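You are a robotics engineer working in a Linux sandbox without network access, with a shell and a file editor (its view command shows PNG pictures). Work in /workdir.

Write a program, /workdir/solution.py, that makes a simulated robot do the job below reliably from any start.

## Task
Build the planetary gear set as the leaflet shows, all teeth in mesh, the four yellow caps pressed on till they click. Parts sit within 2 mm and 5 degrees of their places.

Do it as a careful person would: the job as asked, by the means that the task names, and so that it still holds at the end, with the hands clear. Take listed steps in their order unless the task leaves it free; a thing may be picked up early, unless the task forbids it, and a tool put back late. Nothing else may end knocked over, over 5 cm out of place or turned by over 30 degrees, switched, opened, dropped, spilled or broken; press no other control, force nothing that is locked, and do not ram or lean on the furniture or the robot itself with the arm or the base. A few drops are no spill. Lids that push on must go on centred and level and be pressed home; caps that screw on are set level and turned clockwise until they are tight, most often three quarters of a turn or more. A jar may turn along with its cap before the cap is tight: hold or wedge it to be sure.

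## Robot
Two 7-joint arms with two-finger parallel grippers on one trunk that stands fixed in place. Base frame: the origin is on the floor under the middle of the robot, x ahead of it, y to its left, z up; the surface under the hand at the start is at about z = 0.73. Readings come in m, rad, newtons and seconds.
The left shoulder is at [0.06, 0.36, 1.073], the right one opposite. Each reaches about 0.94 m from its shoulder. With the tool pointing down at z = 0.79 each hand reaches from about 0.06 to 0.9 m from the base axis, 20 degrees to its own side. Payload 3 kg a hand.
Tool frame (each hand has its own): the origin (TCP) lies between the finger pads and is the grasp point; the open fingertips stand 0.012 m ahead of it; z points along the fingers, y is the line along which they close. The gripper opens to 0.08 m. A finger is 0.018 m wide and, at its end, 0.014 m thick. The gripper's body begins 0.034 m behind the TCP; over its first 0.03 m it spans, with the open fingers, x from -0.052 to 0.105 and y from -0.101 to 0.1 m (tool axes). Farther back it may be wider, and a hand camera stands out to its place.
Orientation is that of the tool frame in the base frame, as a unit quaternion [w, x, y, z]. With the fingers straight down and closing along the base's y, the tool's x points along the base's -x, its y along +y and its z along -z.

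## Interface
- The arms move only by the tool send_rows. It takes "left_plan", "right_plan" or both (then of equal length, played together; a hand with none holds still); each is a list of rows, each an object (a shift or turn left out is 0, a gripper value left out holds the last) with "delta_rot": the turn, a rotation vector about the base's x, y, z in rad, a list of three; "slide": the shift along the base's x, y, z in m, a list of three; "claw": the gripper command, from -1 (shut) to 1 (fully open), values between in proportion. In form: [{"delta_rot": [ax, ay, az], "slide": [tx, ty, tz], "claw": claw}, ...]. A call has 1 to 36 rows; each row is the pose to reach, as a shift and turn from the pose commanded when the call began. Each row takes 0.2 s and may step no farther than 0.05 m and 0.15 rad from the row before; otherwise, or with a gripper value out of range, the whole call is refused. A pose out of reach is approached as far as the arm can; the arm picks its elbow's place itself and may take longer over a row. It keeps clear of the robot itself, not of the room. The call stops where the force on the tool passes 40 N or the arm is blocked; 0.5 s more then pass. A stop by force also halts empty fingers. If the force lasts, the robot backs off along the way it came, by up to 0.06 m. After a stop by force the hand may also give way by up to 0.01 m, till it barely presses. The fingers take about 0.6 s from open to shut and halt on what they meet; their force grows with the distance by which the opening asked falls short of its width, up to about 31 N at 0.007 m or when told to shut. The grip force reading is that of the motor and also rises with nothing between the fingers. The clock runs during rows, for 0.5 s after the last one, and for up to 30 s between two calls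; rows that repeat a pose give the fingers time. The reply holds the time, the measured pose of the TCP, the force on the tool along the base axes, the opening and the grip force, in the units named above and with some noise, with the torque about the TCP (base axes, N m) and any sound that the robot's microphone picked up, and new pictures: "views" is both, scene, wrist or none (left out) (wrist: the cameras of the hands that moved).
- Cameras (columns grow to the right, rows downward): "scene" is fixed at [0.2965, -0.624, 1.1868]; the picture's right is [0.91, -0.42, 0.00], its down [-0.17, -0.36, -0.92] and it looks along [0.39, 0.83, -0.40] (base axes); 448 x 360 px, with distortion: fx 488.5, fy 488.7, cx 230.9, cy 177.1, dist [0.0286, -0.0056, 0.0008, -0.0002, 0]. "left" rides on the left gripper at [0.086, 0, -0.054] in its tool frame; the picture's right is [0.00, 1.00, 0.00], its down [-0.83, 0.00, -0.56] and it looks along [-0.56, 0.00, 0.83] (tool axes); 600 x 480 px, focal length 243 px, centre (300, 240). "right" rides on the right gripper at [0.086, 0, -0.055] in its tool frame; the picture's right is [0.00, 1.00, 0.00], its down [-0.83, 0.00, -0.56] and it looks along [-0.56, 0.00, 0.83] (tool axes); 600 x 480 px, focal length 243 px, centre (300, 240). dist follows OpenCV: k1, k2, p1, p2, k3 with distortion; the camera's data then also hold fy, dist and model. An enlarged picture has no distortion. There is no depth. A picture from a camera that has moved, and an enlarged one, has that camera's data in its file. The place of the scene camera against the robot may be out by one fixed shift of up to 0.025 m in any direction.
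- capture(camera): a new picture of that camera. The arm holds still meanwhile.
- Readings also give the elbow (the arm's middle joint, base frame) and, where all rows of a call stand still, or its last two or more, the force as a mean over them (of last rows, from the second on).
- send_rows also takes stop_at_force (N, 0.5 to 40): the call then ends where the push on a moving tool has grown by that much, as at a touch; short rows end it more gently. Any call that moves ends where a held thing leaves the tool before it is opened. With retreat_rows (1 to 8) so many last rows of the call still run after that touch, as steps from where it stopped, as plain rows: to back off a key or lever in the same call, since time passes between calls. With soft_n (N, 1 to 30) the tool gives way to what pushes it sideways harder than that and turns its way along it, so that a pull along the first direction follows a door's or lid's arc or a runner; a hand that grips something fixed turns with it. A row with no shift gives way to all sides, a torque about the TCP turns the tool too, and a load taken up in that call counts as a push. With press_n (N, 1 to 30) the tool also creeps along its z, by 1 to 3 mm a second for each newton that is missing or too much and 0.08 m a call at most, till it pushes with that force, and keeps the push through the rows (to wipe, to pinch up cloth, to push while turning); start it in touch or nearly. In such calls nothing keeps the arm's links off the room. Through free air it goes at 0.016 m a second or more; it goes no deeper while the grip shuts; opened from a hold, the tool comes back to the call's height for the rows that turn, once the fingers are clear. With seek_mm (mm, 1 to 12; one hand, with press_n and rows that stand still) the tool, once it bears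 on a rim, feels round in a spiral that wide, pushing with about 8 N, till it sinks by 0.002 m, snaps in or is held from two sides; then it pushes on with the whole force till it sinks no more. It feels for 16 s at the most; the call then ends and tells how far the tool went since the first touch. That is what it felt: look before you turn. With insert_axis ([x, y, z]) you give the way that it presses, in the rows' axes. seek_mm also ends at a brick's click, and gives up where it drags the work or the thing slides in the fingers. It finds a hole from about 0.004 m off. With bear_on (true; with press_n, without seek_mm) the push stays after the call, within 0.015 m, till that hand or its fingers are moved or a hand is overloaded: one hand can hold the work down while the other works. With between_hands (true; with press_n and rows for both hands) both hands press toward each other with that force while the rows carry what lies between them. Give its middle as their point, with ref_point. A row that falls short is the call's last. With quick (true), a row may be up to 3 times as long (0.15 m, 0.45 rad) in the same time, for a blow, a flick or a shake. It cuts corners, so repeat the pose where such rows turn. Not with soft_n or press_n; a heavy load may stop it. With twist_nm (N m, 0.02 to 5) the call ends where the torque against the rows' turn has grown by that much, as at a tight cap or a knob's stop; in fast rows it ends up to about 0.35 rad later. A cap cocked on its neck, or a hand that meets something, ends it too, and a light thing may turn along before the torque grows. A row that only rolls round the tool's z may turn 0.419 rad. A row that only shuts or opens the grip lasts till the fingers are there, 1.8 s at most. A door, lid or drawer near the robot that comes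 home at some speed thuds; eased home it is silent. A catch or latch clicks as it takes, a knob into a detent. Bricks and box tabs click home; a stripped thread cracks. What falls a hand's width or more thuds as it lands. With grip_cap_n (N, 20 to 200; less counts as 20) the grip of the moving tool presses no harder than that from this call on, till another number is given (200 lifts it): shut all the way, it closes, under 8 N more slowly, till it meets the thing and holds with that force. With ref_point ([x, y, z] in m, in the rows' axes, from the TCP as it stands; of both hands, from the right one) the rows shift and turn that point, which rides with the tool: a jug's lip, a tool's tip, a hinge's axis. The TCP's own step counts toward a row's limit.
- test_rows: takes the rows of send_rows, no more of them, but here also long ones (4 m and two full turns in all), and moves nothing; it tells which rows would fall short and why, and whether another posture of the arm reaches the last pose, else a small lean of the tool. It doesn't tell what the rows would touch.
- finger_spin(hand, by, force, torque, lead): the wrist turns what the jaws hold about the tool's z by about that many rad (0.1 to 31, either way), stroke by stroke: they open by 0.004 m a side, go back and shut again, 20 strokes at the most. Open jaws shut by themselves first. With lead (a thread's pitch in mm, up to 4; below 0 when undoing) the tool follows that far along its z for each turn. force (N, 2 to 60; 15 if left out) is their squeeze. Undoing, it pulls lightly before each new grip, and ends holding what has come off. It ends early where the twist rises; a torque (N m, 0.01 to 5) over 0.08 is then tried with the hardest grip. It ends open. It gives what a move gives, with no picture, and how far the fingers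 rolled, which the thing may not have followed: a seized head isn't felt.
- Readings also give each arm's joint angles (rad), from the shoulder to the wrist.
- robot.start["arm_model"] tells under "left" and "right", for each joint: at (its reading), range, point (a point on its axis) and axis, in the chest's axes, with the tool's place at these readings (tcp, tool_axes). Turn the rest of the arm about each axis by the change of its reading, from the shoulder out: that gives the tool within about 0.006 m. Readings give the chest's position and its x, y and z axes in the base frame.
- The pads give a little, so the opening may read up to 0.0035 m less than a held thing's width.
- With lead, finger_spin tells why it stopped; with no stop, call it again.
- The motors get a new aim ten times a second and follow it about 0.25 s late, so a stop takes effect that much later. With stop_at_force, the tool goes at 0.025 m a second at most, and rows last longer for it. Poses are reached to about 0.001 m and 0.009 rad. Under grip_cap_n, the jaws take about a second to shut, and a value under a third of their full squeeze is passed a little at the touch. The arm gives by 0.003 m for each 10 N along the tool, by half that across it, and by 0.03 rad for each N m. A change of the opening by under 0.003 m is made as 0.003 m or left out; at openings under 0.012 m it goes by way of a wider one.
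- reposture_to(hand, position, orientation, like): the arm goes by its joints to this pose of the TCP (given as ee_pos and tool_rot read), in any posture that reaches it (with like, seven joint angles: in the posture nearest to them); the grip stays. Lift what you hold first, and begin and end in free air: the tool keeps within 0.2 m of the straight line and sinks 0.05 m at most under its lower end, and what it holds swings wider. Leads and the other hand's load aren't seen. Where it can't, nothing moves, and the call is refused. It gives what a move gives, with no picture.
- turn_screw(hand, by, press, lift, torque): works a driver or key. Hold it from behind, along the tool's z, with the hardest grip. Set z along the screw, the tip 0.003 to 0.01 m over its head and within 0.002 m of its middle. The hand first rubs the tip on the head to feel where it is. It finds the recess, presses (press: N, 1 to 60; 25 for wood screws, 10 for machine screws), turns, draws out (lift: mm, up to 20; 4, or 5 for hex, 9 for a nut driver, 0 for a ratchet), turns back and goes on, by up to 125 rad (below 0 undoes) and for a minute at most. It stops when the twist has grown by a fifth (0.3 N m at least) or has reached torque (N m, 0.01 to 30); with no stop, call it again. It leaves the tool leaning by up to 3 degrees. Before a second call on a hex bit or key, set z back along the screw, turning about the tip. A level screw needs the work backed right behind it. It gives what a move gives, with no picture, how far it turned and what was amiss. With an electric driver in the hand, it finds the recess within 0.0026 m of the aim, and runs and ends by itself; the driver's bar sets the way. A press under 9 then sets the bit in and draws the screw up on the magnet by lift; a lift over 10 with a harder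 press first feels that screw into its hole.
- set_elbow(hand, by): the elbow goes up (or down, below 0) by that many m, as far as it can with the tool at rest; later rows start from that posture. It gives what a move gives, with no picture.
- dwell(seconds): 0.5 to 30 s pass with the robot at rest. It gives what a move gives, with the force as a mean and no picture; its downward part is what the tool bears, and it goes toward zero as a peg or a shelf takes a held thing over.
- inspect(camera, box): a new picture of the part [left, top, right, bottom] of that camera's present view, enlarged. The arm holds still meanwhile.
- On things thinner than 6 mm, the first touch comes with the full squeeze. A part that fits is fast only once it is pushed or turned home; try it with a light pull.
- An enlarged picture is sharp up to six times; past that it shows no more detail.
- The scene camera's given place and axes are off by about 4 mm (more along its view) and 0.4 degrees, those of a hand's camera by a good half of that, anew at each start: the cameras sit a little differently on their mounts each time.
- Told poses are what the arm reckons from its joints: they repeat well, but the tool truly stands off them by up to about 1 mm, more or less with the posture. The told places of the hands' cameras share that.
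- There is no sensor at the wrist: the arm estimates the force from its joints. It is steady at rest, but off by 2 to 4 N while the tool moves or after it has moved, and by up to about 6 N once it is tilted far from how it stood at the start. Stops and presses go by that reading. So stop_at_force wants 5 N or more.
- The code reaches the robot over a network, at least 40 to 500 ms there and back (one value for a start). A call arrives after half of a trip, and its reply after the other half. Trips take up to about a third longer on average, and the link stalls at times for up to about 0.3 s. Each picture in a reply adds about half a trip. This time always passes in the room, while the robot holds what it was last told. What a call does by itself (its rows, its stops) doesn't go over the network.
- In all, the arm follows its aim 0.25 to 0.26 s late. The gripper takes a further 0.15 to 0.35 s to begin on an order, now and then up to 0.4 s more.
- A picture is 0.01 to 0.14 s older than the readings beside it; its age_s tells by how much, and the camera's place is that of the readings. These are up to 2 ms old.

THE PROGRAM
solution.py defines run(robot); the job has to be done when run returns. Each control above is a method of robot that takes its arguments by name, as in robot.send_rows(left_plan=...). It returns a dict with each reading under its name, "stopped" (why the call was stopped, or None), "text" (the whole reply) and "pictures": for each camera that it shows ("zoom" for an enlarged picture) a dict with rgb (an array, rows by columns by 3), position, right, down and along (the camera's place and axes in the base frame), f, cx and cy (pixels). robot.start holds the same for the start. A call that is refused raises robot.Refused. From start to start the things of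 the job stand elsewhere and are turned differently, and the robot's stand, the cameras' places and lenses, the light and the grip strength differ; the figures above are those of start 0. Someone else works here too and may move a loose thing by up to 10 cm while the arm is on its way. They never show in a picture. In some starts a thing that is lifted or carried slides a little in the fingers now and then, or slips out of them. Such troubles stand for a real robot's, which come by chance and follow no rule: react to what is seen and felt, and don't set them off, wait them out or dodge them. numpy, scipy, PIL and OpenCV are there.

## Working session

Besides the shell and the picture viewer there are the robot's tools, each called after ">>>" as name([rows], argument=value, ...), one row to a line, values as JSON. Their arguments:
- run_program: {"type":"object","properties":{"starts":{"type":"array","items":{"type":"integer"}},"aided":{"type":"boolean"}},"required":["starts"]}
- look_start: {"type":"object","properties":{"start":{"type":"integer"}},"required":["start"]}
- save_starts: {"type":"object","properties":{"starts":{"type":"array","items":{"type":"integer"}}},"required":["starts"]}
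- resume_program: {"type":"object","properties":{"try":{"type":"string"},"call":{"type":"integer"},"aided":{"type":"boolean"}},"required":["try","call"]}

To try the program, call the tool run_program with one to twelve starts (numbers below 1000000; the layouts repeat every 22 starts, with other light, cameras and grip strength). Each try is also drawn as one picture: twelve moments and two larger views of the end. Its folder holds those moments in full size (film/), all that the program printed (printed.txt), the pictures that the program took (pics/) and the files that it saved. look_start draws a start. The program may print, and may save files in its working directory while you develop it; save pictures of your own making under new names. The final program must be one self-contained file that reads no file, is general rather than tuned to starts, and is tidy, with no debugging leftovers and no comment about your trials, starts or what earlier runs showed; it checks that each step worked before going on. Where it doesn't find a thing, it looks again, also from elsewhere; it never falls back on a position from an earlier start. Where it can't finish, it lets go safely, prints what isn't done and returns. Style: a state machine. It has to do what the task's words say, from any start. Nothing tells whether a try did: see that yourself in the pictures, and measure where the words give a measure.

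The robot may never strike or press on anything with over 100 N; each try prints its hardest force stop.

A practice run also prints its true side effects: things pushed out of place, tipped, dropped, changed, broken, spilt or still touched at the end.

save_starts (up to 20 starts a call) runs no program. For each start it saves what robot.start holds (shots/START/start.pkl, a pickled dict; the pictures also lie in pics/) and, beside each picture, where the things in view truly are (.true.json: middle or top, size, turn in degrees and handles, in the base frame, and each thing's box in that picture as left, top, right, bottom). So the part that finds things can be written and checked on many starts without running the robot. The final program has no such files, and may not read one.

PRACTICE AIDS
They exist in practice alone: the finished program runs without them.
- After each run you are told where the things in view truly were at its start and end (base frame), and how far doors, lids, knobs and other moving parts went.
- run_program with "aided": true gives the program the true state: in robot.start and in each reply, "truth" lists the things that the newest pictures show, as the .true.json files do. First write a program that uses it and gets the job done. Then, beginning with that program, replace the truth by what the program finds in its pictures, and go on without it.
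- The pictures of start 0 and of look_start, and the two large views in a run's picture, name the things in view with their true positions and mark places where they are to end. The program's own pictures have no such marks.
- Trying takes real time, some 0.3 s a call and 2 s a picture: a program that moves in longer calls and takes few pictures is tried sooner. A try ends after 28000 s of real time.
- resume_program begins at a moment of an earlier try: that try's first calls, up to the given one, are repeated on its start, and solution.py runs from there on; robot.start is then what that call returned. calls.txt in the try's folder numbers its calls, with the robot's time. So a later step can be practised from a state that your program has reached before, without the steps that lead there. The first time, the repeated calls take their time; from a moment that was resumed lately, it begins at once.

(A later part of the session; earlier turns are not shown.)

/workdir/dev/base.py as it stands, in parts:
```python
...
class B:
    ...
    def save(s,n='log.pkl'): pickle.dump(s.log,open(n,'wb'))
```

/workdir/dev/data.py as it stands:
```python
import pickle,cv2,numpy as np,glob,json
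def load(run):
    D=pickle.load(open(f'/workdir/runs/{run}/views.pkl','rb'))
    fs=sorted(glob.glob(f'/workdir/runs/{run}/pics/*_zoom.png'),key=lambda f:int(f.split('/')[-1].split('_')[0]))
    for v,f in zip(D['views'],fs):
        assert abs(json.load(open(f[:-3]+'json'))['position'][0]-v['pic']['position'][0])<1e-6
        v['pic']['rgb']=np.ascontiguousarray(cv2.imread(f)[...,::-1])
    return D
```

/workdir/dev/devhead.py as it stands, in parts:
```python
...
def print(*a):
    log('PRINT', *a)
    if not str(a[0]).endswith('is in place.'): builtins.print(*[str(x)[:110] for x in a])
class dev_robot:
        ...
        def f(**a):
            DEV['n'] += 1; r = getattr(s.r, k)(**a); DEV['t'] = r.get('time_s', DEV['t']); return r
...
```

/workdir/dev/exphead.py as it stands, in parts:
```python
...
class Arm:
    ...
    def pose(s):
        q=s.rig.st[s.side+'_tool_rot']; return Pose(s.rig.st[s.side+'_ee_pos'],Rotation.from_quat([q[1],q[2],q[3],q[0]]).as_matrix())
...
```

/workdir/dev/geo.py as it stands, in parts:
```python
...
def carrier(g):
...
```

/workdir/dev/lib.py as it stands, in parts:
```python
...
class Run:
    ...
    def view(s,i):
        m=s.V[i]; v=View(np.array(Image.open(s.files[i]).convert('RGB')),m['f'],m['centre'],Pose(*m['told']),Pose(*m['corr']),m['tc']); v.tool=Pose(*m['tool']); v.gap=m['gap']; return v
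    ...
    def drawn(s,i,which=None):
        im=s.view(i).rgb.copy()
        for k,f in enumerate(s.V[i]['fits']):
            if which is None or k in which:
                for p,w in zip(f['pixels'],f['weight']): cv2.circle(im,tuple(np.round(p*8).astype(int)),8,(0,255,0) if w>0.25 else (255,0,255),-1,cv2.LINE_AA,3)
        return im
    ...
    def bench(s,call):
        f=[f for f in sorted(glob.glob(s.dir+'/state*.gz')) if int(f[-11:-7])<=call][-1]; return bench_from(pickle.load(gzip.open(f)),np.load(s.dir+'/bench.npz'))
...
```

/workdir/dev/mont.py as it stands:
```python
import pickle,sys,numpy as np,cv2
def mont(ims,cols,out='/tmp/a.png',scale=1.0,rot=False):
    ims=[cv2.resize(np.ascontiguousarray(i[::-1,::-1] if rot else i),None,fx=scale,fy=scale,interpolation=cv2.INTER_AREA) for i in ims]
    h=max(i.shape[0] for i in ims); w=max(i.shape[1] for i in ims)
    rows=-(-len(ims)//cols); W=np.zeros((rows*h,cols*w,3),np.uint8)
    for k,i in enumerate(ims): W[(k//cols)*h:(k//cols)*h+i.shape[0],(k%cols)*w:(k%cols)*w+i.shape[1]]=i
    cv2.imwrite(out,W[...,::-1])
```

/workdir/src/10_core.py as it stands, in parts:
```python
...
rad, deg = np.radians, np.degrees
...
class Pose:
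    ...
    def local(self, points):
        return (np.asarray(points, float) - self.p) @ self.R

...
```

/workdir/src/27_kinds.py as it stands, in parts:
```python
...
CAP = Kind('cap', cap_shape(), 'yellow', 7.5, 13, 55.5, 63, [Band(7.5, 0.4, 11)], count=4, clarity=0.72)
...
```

```bash
cd /workdir; awk '/== choose ring gear None/{c++} c>=2{print}' runs/016_start9/log.txt | tail -n +1 | grep -n "" | sed -n '1,400p' | grep -v "^[0-9]*: #.* 0.[0-9] F .*j [-0-9.,]*   $" | cut -c1-200 | sed -n '20,75p'
```

```text
29:   v117 carrier plate q 0.27 n 344 at [684.6  42.3 794.6] tilt 13.9 examine hover -0.3 support 0.46
30:== search carrier plate None call 420 t 613.3 rt 939
33:   examine [737.28 147.56 737.4 ] carrier plate [(0.27, 6, np.float64(-3.9)), (0.27, 7, np.float64(-3.6)), (0.49, 28, np.float64(-0.4)), (0.49, 28, np.float64(-0.4))]
34:   v119 carrier plate q 0.49 n 399 at [736.  140.1 753.7] tilt 28.1 examine hover -0.3 support 0.81
36:   examine [737.28 147.56 737.4 ] carrier plate [(0.54, 28, np.float64(-2.4)), (0.56, 28, np.float64(-1.4)), (0.57, 28, np.float64(-1.2)), (0.57, 28, np.float64(-1.2)), (0.57, 28, np.float64(-1.1))
37:   v120 carrier plate q 0.57 n 379 at [735.8 140.7 754.5] tilt 28.3 examine hover -0.3 support 0.94
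38:== choose carrier plate None call 429 t 633.1 rt 961
39:   test left hand would fall short: row 31, 32, 33 (row 31: joint 2, 7 at its end (1 is at the shoulder); short by 0.001 m and 1.117 rad; another posture of the arm reaches the last pose)
41:   plan left cost 1.6 direct True tilt 28 pitch 5 held [-0.86  0.   19.36] lean 21 roll -11 twist -110 gap 40.0
42:== take carrier plate None call 432 t 638.1 rt 968
44:   v121 carrier plate q 0.52 n 420 at [735.7 139.9 754. ] tilt 28.3 pregrasp shift [-0.14 -0.8  -0.53]
46: #436 l t643 p [739.8 141.9 764.8] e [-0.4 -0.1 -0. ] 0.2 F [0.1, -1.5, 0.3] gap 40.1/0N el 41/324 j -0.0,1.2,0.5 stop_at_force  
48:PRINT Trouble: the fingers did not close on the carrier plate as planned
49:== recover carrier plate None call 437 t 644.4 rt 974
52:== locate carrier plate None call 439 t 647.3 rt 976
54:   examine [735.69 139.89 754.01] carrier plate [(0.47, 8, np.float64(-3.6)), (0.47, 7, np.float64(-2.4)), (0.48, 6, np.float64(-1.0)), (0.54, 9, np.float64(0.8))]
55:   v122 carrier plate q 0.54 n 416 at [734.9 139.8 750. ] tilt 9.0 examine hover 0.8 support 0.89
57:   examine [735.69 139.89 754.01] carrier plate [(0.41, 10, np.float64(1.0)), (0.53, 10, np.float64(0.8)), (0.53, 10, np.float64(0.8)), (0.53, 10, np.float64(0.8)), (0.53, 10, np.float64(0.8))]
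58:   v123 carrier plate q 0.53 n 425 at [735.4 139.6 750.1] tilt 9.8 examine hover 0.8 support 0.89
59:== choose carrier plate None call 445 t 658.8 rt 994
61:   plan left cost 0.9 direct True tilt 10 pitch 0 held [ 0.   0.  19.4] lean -9 roll 5 twist 71 gap 40.0
62:== take carrier plate None call 447 t 664.2 rt 999
64:   v124 carrier plate q 0.51 n 404 at [735.4 139.6 750.1] tilt 9.6 pregrasp shift [-0.01 -0.06  0.  ]
66: #451 l t668 p [737.3 140.2 762.2] e [ 0.1 -0.2  0.4] 0.2 F [0.9, -1.1, 1.9] gap 40.1/0N el -15/260 j 0.3,1.0,-0.1 stop_at_force  
68:PRINT Trouble: the fingers did not close on the carrier plate as planned
69:== recover carrier plate None call 452 t 669.6 rt 1004
72:== locate carrier plate None call 454 t 672.7 rt 1006
74:   examine [735.4  139.56 750.1 ] carrier plate [(0.38, 5, np.float64(-13.1)), (0.44, 3, np.float64(-3.0)), (0.51, 10, np.float64(0.7)), (0.51, 10, np.float64(0.7))]
75:   v125 carrier plate q 0.51 n 413 at [735.  139.8 750.1] tilt 9.6 examine hover 0.7 support 0.84
77:   examine [735.4  139.56 750.1 ] carrier plate [(0.48, 17, np.float64(-18.6)), (0.47, 14, np.float64(-5.0)), (0.47, 14, np.float64(-5.0)), (0.52, 10, np.float64(0.3)), (0.52, 10, np.float64(0.3))]
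78:   v126 carrier plate q 0.52 n 406 at [734.4 139.8 749.7] tilt 9.6 examine hover 0.3 support 0.87
79:== choose carrier plate None call 460 t 682.6 rt 1022
82:   plan left cost 0.9 direct True tilt 10 pitch 0 held [ 0.   0.  19.4] lean -9 roll 4 twist 72 gap 40.0
83:== take carrier plate None call 463 t 692.5 rt 1029
85:   v127 carrier plate q 0.51 n 403 at [735.4 139.5 750.2] tilt 9.6 pregrasp shift [ 0.95 -0.29  0.47]
87: #467 l t697 p [736.6 140.3 762.4] e [-0.5 -0.1  0.5] 0.3 F [1.0, -1.3, 0.6] gap 40.1/0N el -17/258 j 0.4,1.0,-0.1 stop_at_force  
89:PRINT Trouble: the fingers did not close on the carrier plate as planned
90:== recover carrier plate None call 468 t 697.9 rt 1034
93:== locate carrier plate None call 470 t 701.0 rt 1037
95:   examine [735.37 139.49 750.21] carrier plate [(0.38, 5, np.float64(-13.8)), (0.44, 3, np.float64(-3.2)), (0.5, 9, np.float64(0.8)), (0.5, 9, np.float64(0.8))]
96:   v128 carrier plate q 0.50 n 413 at [735.4 139.6 750.2] tilt 9.4 examine hover 0.8 support 0.84
98:   examine [735.37 139.49 750.21] carrier plate [(0.48, 18, np.float64(-19.2)), (0.47, 15, np.float64(-5.2)), (0.47, 15, np.float64(-5.2)), (0.52, 10, np.float64(0.4)), (0.52, 10, np.float64(0.4))]
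99:   v129 carrier plate q 0.52 n 407 at [734.7 139.5 749.7] tilt 9.6 examine hover 0.4 support 0.87
100:== choose carrier plate None call 476 t 711.2 rt 1055
102:   plan left cost 1.9 direct True tilt 10 pitch 10 held [-1.72  0.   20.75] lean -1 roll -4 twist -109 gap 40.0
103:== take carrier plate None call 478 t 716.3 rt 1059
105:   v130 carrier plate q 0.53 n 422 at [734.7 139.8 749.9] tilt 9.5 pregrasp shift [-0.02  0.27  0.17]
107: #482 l t721 p [735.7 138.8 763. ] e [ 0.1 -0.4 -0.2] 0.1 F [-0.2, -0.7, 0.5] gap 40.1/0N el 54/312 j 0.1,1.0,0.3 stop_at_force  
109:PRINT Trouble: the fingers did not close on the carrier plate as planned
110:== recover carrier plate None call 483 t 721.9 rt 1065
113:== locate carrier plate None call 485 t 724.6 rt 1067
115:   examine [734.69 139.78 749.91] carrier plate [(0.47, 7, np.float64(-3.8)), (0.47, 7, np.float64(-3.5)), (0.48, 4, np.float64(-1.8)), (0.53, 9, np.float64(1.0))]
116:   v131 carrier plate q 0.53 n 425 at [735.  139.6 750.1] tilt 8.9 examine hover 1.0 support 0.88
118:   examine [734.69 139.78 749.91] carrier plate [(0.42, 10, np.float64(1.5)), (0.53, 10, np.float64(1.0)), (0.53, 10, np.float64(1.0)), (0.53, 10, np.float64(1.0)), (0.53, 10, np.float64(1.0))]
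119:   v132 carrier plate q 0.53 n 424 at [735.3 139.7 750.3] tilt 9.7 examine hover 1.0 support 0.88
120:== choose carrier plate None call 491 t 735.8 rt 1084
```

```bash
cd /workdir; awk '/NOPRESS/{c++} c>=1{print}' runs/016_start5/log.txt | head -40 | cut -c1-220;  tail -32 runs/016_start8/log.txt | cut -c1-200; tail -12 runs/016_start3/log.txt | cut -c1-200
```

```text
PRINT NOPRESS
 #566 r t738 p [588.  -14.6 804.6] e [0.4 0.8 0.5] 0.2 F [2.2, 0.1, -2.0] gap 13.9/37N el -58/-172 j 0.9,0.7,-0.3 stop_at_force  
 #567 r t739 p [588.  -14.6 804.5] e [ 0.   0.  -0.1] 0.0 F [2.0, -0.1, -1.9] gap 20.1/0N el -58/-172 j 0.9,0.7,-0.3   
 #568 r t741 p [587.9 -14.6 853.5] e [-0.1  0.  -0.5] 0.0 F [3.0, -1.7, -2.6] gap 20.1/0N el -54/-187 j 0.9,0.6,-0.4   
== check cap 3 call 568 t 741.3 rt 1146
   v156 carrier q 0.55 n 952 at [618.  -13.7 770.9] tilt 0.0 carrier moved [0.13 0.14 0.49] -0.03
   v156 cap q 0.77 n 52 at [587.3 -14.2 795.3] tilt 0.3 seat off [-0.82  0.17  2.47] height 1.40
 #571 r t745 p [587.9 -14.  847.7] e [0.2 0.1 0.2] 0.4 F [1.4, -1.2, -2.4] gap 20.1/0N el -11/-222 j 0.7,0.6,-0.1   
   v157 carrier q 0.58 n 786 at [617.6 -15.6 770.6] tilt 0.0 carrier moved [-0.48 -1.98 -0.3 ] -0.18
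   v157 cap q 0.78 n 52 at [587.7 -17.  795.1] tilt 0.1 seat off [ 0.17 -0.77  2.52] height 1.53
== press cap 3 call 572 t 745.4 rt 1152
 #573 r t747 p [587.8 -14.  847.6] e [ 0.6  0.  -0.4] 0.1 F [1.3, -1.3, -2.4] gap 0.0/28N el -11/-222 j 0.7,0.6,-0.1   
 #575 r t750 p [588.1 -16.4 823.1] e [ 0.5 -0.2  0. ] 0.6 F [0.7, -3.1, -1.0] gap 0.0/28N el -43/-190 j 0.8,0.6,-0.3   
 #576 r t755 p [587.7 -15.7 811.2] e [ 0.1  0.5 12.1] 0.5 F [-6.3, -4.8, 22.3] gap 0.0/29N el -43/-187 j 0.8,0.6,-0.3 stop_at_force  ['heard: snap']
 #577 r t757 p [586.6 -15.9 838.9] e [ -1.1  -0.2 -12.3] 0.4 F [2.1, -1.0, -2.5] gap 0.0/28N el -40/-196 j 0.8,0.6,-0.3   
== check cap 3 call 577 t 756.6 rt 1169
   v158 carrier q 0.54 n 700 at [617.7 -14.3 770.8] tilt 0.0 carrier moved [0.15 1.37 0.26] 0.21
   v158 cap q 0.75 n 51 at [587.  -15.2 795.4] tilt 0.2 seat off [-0.77 -0.24  2.53] height 1.67
 #580 r t760 p [588.5 -14.6 847. ] e [ 1.1  0.1 -0.4] 0.4 F [2.5, 0.0, -2.4] gap 0.0/28N el -12/-221 j 0.7,0.6,-0.1   
   v159 carrier q 0.59 n 780 at [617.7 -15.5 770.5] tilt 0.0 carrier moved [ 0.03 -1.24 -0.32] -0.20
   v159 cap q 0.78 n 51 at [588.  -16.8 795.1] tilt 0.1 seat off [ 0.26 -0.74  2.63] height 1.68
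== press cap 3 call 581 t 759.7 rt 1173
 #582 r t761 p [588.3 -14.6 847.3] e [ 0.6 -0.   0.5] 0.2 F [0.7, -0.2, -2.4] gap 0.0/29N el -12/-221 j 0.7,0.6,-0.1   
 #584 r t764 p [587.  -15.8 822.7] e [-0.8  0.3 -0.3] 0.2 F [2.2, 0.1, -2.2] gap 0.0/28N el -44/-189 j 0.9,0.6,-0.3   
 #585 r t769 p [588.3 -16.1 811.2] e [ 0.5 -0.  12.2] 0.3 F [-8.6, -7.9, 23.0] gap 0.0/28N el -45/-185 j 0.8,0.6,-0.3 stop_at_force  
 #586 r t770 p [588.1 -16.7 838.7] e [ -0.2  -0.6 -12.5] 0.3 F [1.7, -1.1, -4.4] gap 0.0/29N el -43/-194 j 0.9,0.6,-0.3   
== check cap 3 call 586 t 770.5 rt 1190
   v160 carrier q 0.53 n 709 at [617.8 -14.3 770.7] tilt 0.0 carrier moved [0.04 1.21 0.15] 0.19
   v160 cap q 0.75 n 51 at [587.2 -15.1 795.1] tilt 0.2 seat off [-0.62 -0.18  2.4 ] height 1.70
 #589 r t774 p [589.  -14.8 847.5] e [0.8 0.2 0.2] 0.1 F [2.2, -0.9, -1.2] gap 0.0/29N el -86/-160 j 1.1,0.6,-0.6   
   v161 carrier q 0.54 n 880 at [619.5 -13.6 770.7] tilt 0.0 carrier moved [ 1.73  0.66 -0.01] -0.18
   v161 cap q 0.74 n 51 at [589.1 -13.2 795.2] tilt 0.4 seat off [-0.36  0.93  2.55] height 1.34
== press cap 3 call 590 t 774.2 rt 1196
 #591 r t776 p [589.1 -14.9 847.4] e [ 0.1  0.8 -0.1] 0.2 F [2.1, -0.8, -1.0] gap 0.0/28N el -86/-160 j 1.1,0.6,-0.6   
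   elbow raised, now -19
 #594 r t780 p [588.7 -14.2 823.2] e [-0.8  0.   0. ] 0.3 F [3.4, -0.4, -2.9] gap 0.0/29N el 23/-245 j 0.4,0.6,0.2   
 #595 r t786 p [589.5 -13.7 811. ] e [-0.   0.5 11.8] 0.4 F [-7.2, -7.9, 23.6] gap 0.0/29N el 24/-242 j 0.4,0.6,0.1 stop_at_force  
 #596 r t787 p [589.4 -13.8 838.8] e [ -0.1  -0.1 -12.2] 0.0 F [2.1, -0.8, -3.0] gap 0.0/29N el 23/-248 j 0.4,0.6,0.2   
== check cap 3 call 596 t 787.4 rt 1213
   v162 carrier q 0.53 n 746 at [617.6 -14.2 770.6] tilt 0.0 carrier moved [-1.94 -0.55 -0.08] 0.17
 #537 r t739 p [ 630.9 -219.   754.3] e [-0.2 -0.2 -0.1] 0.3 F [0.0, 0.3, 1.5] gap 22.1/0N el -23/-276 j 0.4,0.7,-0.1 stop_at_force  
 #538 r t740 p [ 630.9 -219.1  754.2] e [ 0.  -0.1 -0.1] 0.0 F [0.0, 0.3, 1.4] gap 13.8/42N el -23/-276 j 0.4,0.7,-0.1   
 #539 r t741 p [ 630.5 -218.3  774.4] e [-0.4  0.8  0.2] 0.0 F [0.5, 0.2, -0.2] gap 13.8/42N el -22/-278 j 0.4,0.6,-0.1   
   v144 cap q 0.56 n 83 at [ 633.1 -217.1  765.6] tilt 1.1 held moved [-0.9   0.32 -0.06] 0.7
== carry cap 2 call 540 t 740.9 rt 1136
 #542 r t745 p [640.7 106.8 830.4] e [-0.2 -0.2  0.2] 0.4 F [0.2, 0.4, 1.8] gap 13.8/42N el 36/-202 j 0.5,0.9,0.3   
== line_up cap 2 call 542 t 745.4 rt 1144
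   v145 cap q 0.59 n 83 at [638.7 111.5 821.4] tilt 0.6 held moved [ 0.59  0.09 -0.48] 0.3
   v145 carrier q 0.52 n 663 at [655.6  84.6 770.4] tilt 0.0 carrier moved [0.06 0.65 0.3 ] -1.04
   off [-0.95  1.64 17.47] askew 0.7 phase -45
 #544 r t747 p [642.1 105.  813.1] e [ 0.4 -2.5  0.1] 0.5 F [0.7, 0.5, 2.5] gap 13.8/42N el 35/-198 j 0.5,1.0,0.3   
   v146 cap q 0.55 n 83 at [640.2 109.2 804.3] tilt 0.4 held moved [-0.32 -0.05  0.21] 0.2
   v146 carrier q 0.45 n 682 at [655.5  84.4 770.5] tilt 0.0 carrier moved [-0.09 -0.11  0.1 ] -0.02
   off [ 0.6  -0.69  0.27] askew 0.5 phase -45
 #546 r t749 p [641.6 105.7 812.5] e [ 0.1 -1.9 -0.4] 0.3 F [0.6, 0.4, 1.0] gap 13.8/42N el 35/-199 j 0.5,1.0,0.3   
   v147 cap q 0.56 n 83 at [639.8 109.7 803.5] tilt 0.1 held moved [-0.25 -0.04  0.13] 0.1
   v147 carrier q 0.46 n 687 at [655.5  84.5 770.1] tilt 0.0 carrier moved [ 0.01  0.03 -0.43] -0.06
   off [ 0.22 -0.16 -0.08] askew 0.2 phase -45
== insert cap 2 call 547 t 749.2 rt 1155
 #548 r t752 p [641.5 105.7 803.1] e [ 0.  -2.2  0.3] 0.3 F [-0.4, 1.3, 1.5] gap 13.8/41N el 35/-198 j 0.5,1.0,0.3 stop_at_force  
   above seat 2.3 [ 0.03 -2.22  2.3 ]
 #549 r t755 p [641.2 105.9 801.2] e [-0.3 -2.   9.4] 0.5 F [-8.1, -9.9, 17.8] gap 13.8/42N el 34/-196 j 0.5,1.0,0.2 stop_at_force  ['heard: snap']
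 #550 r t757 p [641.2 105.9 801.2] e [0. 0. 0.] 0.2 F [0.1, 0.8, 0.7] gap 19.8/0N el 35/-197 j 0.5,1.0,0.2   
 #551 r t759 p [641.3 107.9 840.9] e [ 0.1  2.  -9.8] 0.6 F [0.4, 0.8, -0.5] gap 19.8/0N el 35/-202 j 0.5,0.9,0.3   
== check cap 2 call 551 t 758.9 rt 1178
   v148 carrier q 0.49 n 682 at [655.5  84.4 769.7] tilt 0.0 carrier moved [-0.06 -0.03 -0.36] -0.12
   v148 cap q 0.67 n 50 at [640.2 108.8 793.2] tilt 0.5 seat off [ 0.59 -1.13  1.43] height -0.04
PRINT The cap is in place.
== choose cap 2 call 552 t 758.9 rt 1180
PRINT Not finished: no hand can take the cap. Not in place: 1 x cap, 1 x pilot bearing.
 #553 r t762 p [641.  108.2 891.4] e [-0.5 -1.5  1. ] 0.1 F [-0.6, 0.3, -0.2] gap 19.8/0N el 36/-209 j 0.5,0.8,0.3   
 #554 r t766 p [ 379.7 -360.5 1029.8] e [-0.3 -0.5 -0.2] 0.4 F [0.4, 0.9, 0.4] gap 19.8/0N el -1/-358 j -0.0,-0.7,0.0   
 #617 l t1012 p [572.8 155.4 876.8] e [0.4 0.2 0.7] 0.0 F [-0.4, 2.3, -1.2] gap 0.0/26N el -38/263 j 0.7,0.3,-0.4   
== locate pilot bearing None call 617 t 1011.8 rt 1452
 #619 l t1014 p [624.9 161.3 873.8] e [-0.3  0.2 -0.9] 0.2 F [-1.0, 2.6, -0.8] gap 0.0/24N el -43/251 j 0.7,0.5,-0.4   
   examine [572.86 153.51 735.  ] pilot bearing [(0.41, 77, np.float64(-35.6)), (0.44, 80, np.float64(-13.8)), (0.61, 95, np.float64(3.5)), (0.63, 85, np.float64(4.5)), (0.61, 85, np.float64(5.1))]
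   v167 pilot bearing q 0.63 n 131 at [563.3 157.3 792.1] tilt 84.8 examine hover 4.5 support 0.92
 #622 l t1018 p [562.5 157.6 845.3] e [ 0.5 -0.3  0.7] 0.3 F [-0.2, 1.2, -0.8] gap 0.0/25N el -29/263 j 0.6,0.4,-0.2   
   examine [572.86 153.51 735.  ] pilot bearing [(0.39, 8, np.float64(-45.9)), (0.5, 59, np.float64(-20.4)), (0.47, 92, np.float64(-21.6)), (0.7, 87, np.float64(2.3)), (0.71, 87, np.float64(1.4)), (0.
   v168 pilot bearing q 0.71 n 236 at [562.6 158.4 791.2] tilt 86.9 examine hover 1.4 support 1.04
== choose pilot bearing None call 623 t 1018.3 rt 1464
PRINT Not finished: no hand can take the pilot bearing. Not in place: 1 x pilot bearing.
 #624 l t1024 p [562.3 158.1 894.8] e [-0.1  0.6 -0.3] 0.1 F [-1.3, 1.5, -0.7] gap 0.0/26N el -21/282 j 0.7,0.3,-0.3   
 #625 l t1027 p [ 380.3  359.8 1030.5] e [ 0.3 -0.2  0.5] 0.3 F [0.5, 1.6, -0.6] gap 0.0/25N el 85/445 j 0.4,-0.7,-0.4   
```

```bash
cd /workdir/dev; grep -A22 "DROP cap at 68" ../runs/016_start8/log.txt | grep -v "^ #" | cut -c1-160 | head -14; python3 - <<'E'
from lib import *
import re
r=Run('016_start8'); B=r.bench(9999)
for p in B.loose: print(p.kind.name,p.middle*1e3,deg(p.pose.tilt),B.carrier.pose.local(p.middle)*1e3,B.carrier.pose.R.T@p.pose.axis)
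cap=[p for p in B.loose if p.kind is CAP][0]
i8=[i for i,m in enumerate(r.V) for f in m['fits'] if f['kind']=='cap' and np.linalg.norm(f['pose'][0]-cap.pose.p)<0.004]
print(i8)
ims=[r.drawn(i8[-1]),Run('016_start3').drawn(168),Run('016_start9').view(120).rgb,Run('016_start9').drawn(123),Run('016_start5').view(159).rgb,r.view(148).rgb]
W=Image.new('RGB',(1800,960))
for i,im in enumerate(ims): W.paste(Image.fromarray(im).resize((600,480)),((i%3)*600,(i//3)*480))
W.save('/tmp/a.png')
E
```

```text
PRINT DROP cap at 68 mm
PRINT Trouble: forced drop
== recover cap 0 call 474 t 657.2 rt 1022
== locate cap 0 call 475 t 658.8 rt 1024
   examine [656.85  -8.87 736.5 ] cap [(0.22, 96, np.float64(7.2))]
== search cap 0 call 478 t 660.9 rt 1027
   examine [707.33  16.22 736.01] cap [(0.62, 91, np.float64(1.0))]
   v131 cap q 0.62 n 92 at [705.6  16.  738. ] tilt 90.6 examine hover 0.6 support 0.86
   test right hand would fall short: row 27 (row 27: joint 7 at its end (1 is at the shoulder); short by 0.0 m and 1.606 rad; another posture of the arm reaches
   examine [707.33  16.22 736.01] cap [(0.39, 94, np.float64(4.7)), (0.64, 92, np.float64(-1.5))]
   v132 cap q 0.64 n 54 at [704.6  15.5 737.2] tilt 91.7 examine hover -0.3 support 0.88
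== choose cap 0 call 488 t 668.2 rt 1039
   plan right cost 1.3 direct True tilt 0 pitch 0 held [ 3.   0.  15.2] lean 0 roll -0 twist -0 gap 22.0
== take cap 0 call 490 t 672.6 rt 1045
pilot bearing [697.59 318.07 744.81] 0.05883105948850325 [-176.01  159.29   15.06] [-0.  0.  1.]
cap [704.62  15.5  737.21] 91.72237623563153 [84.5   5.24  7.47] [-0.86 -0.52 -0.03]
[131, 132]
```

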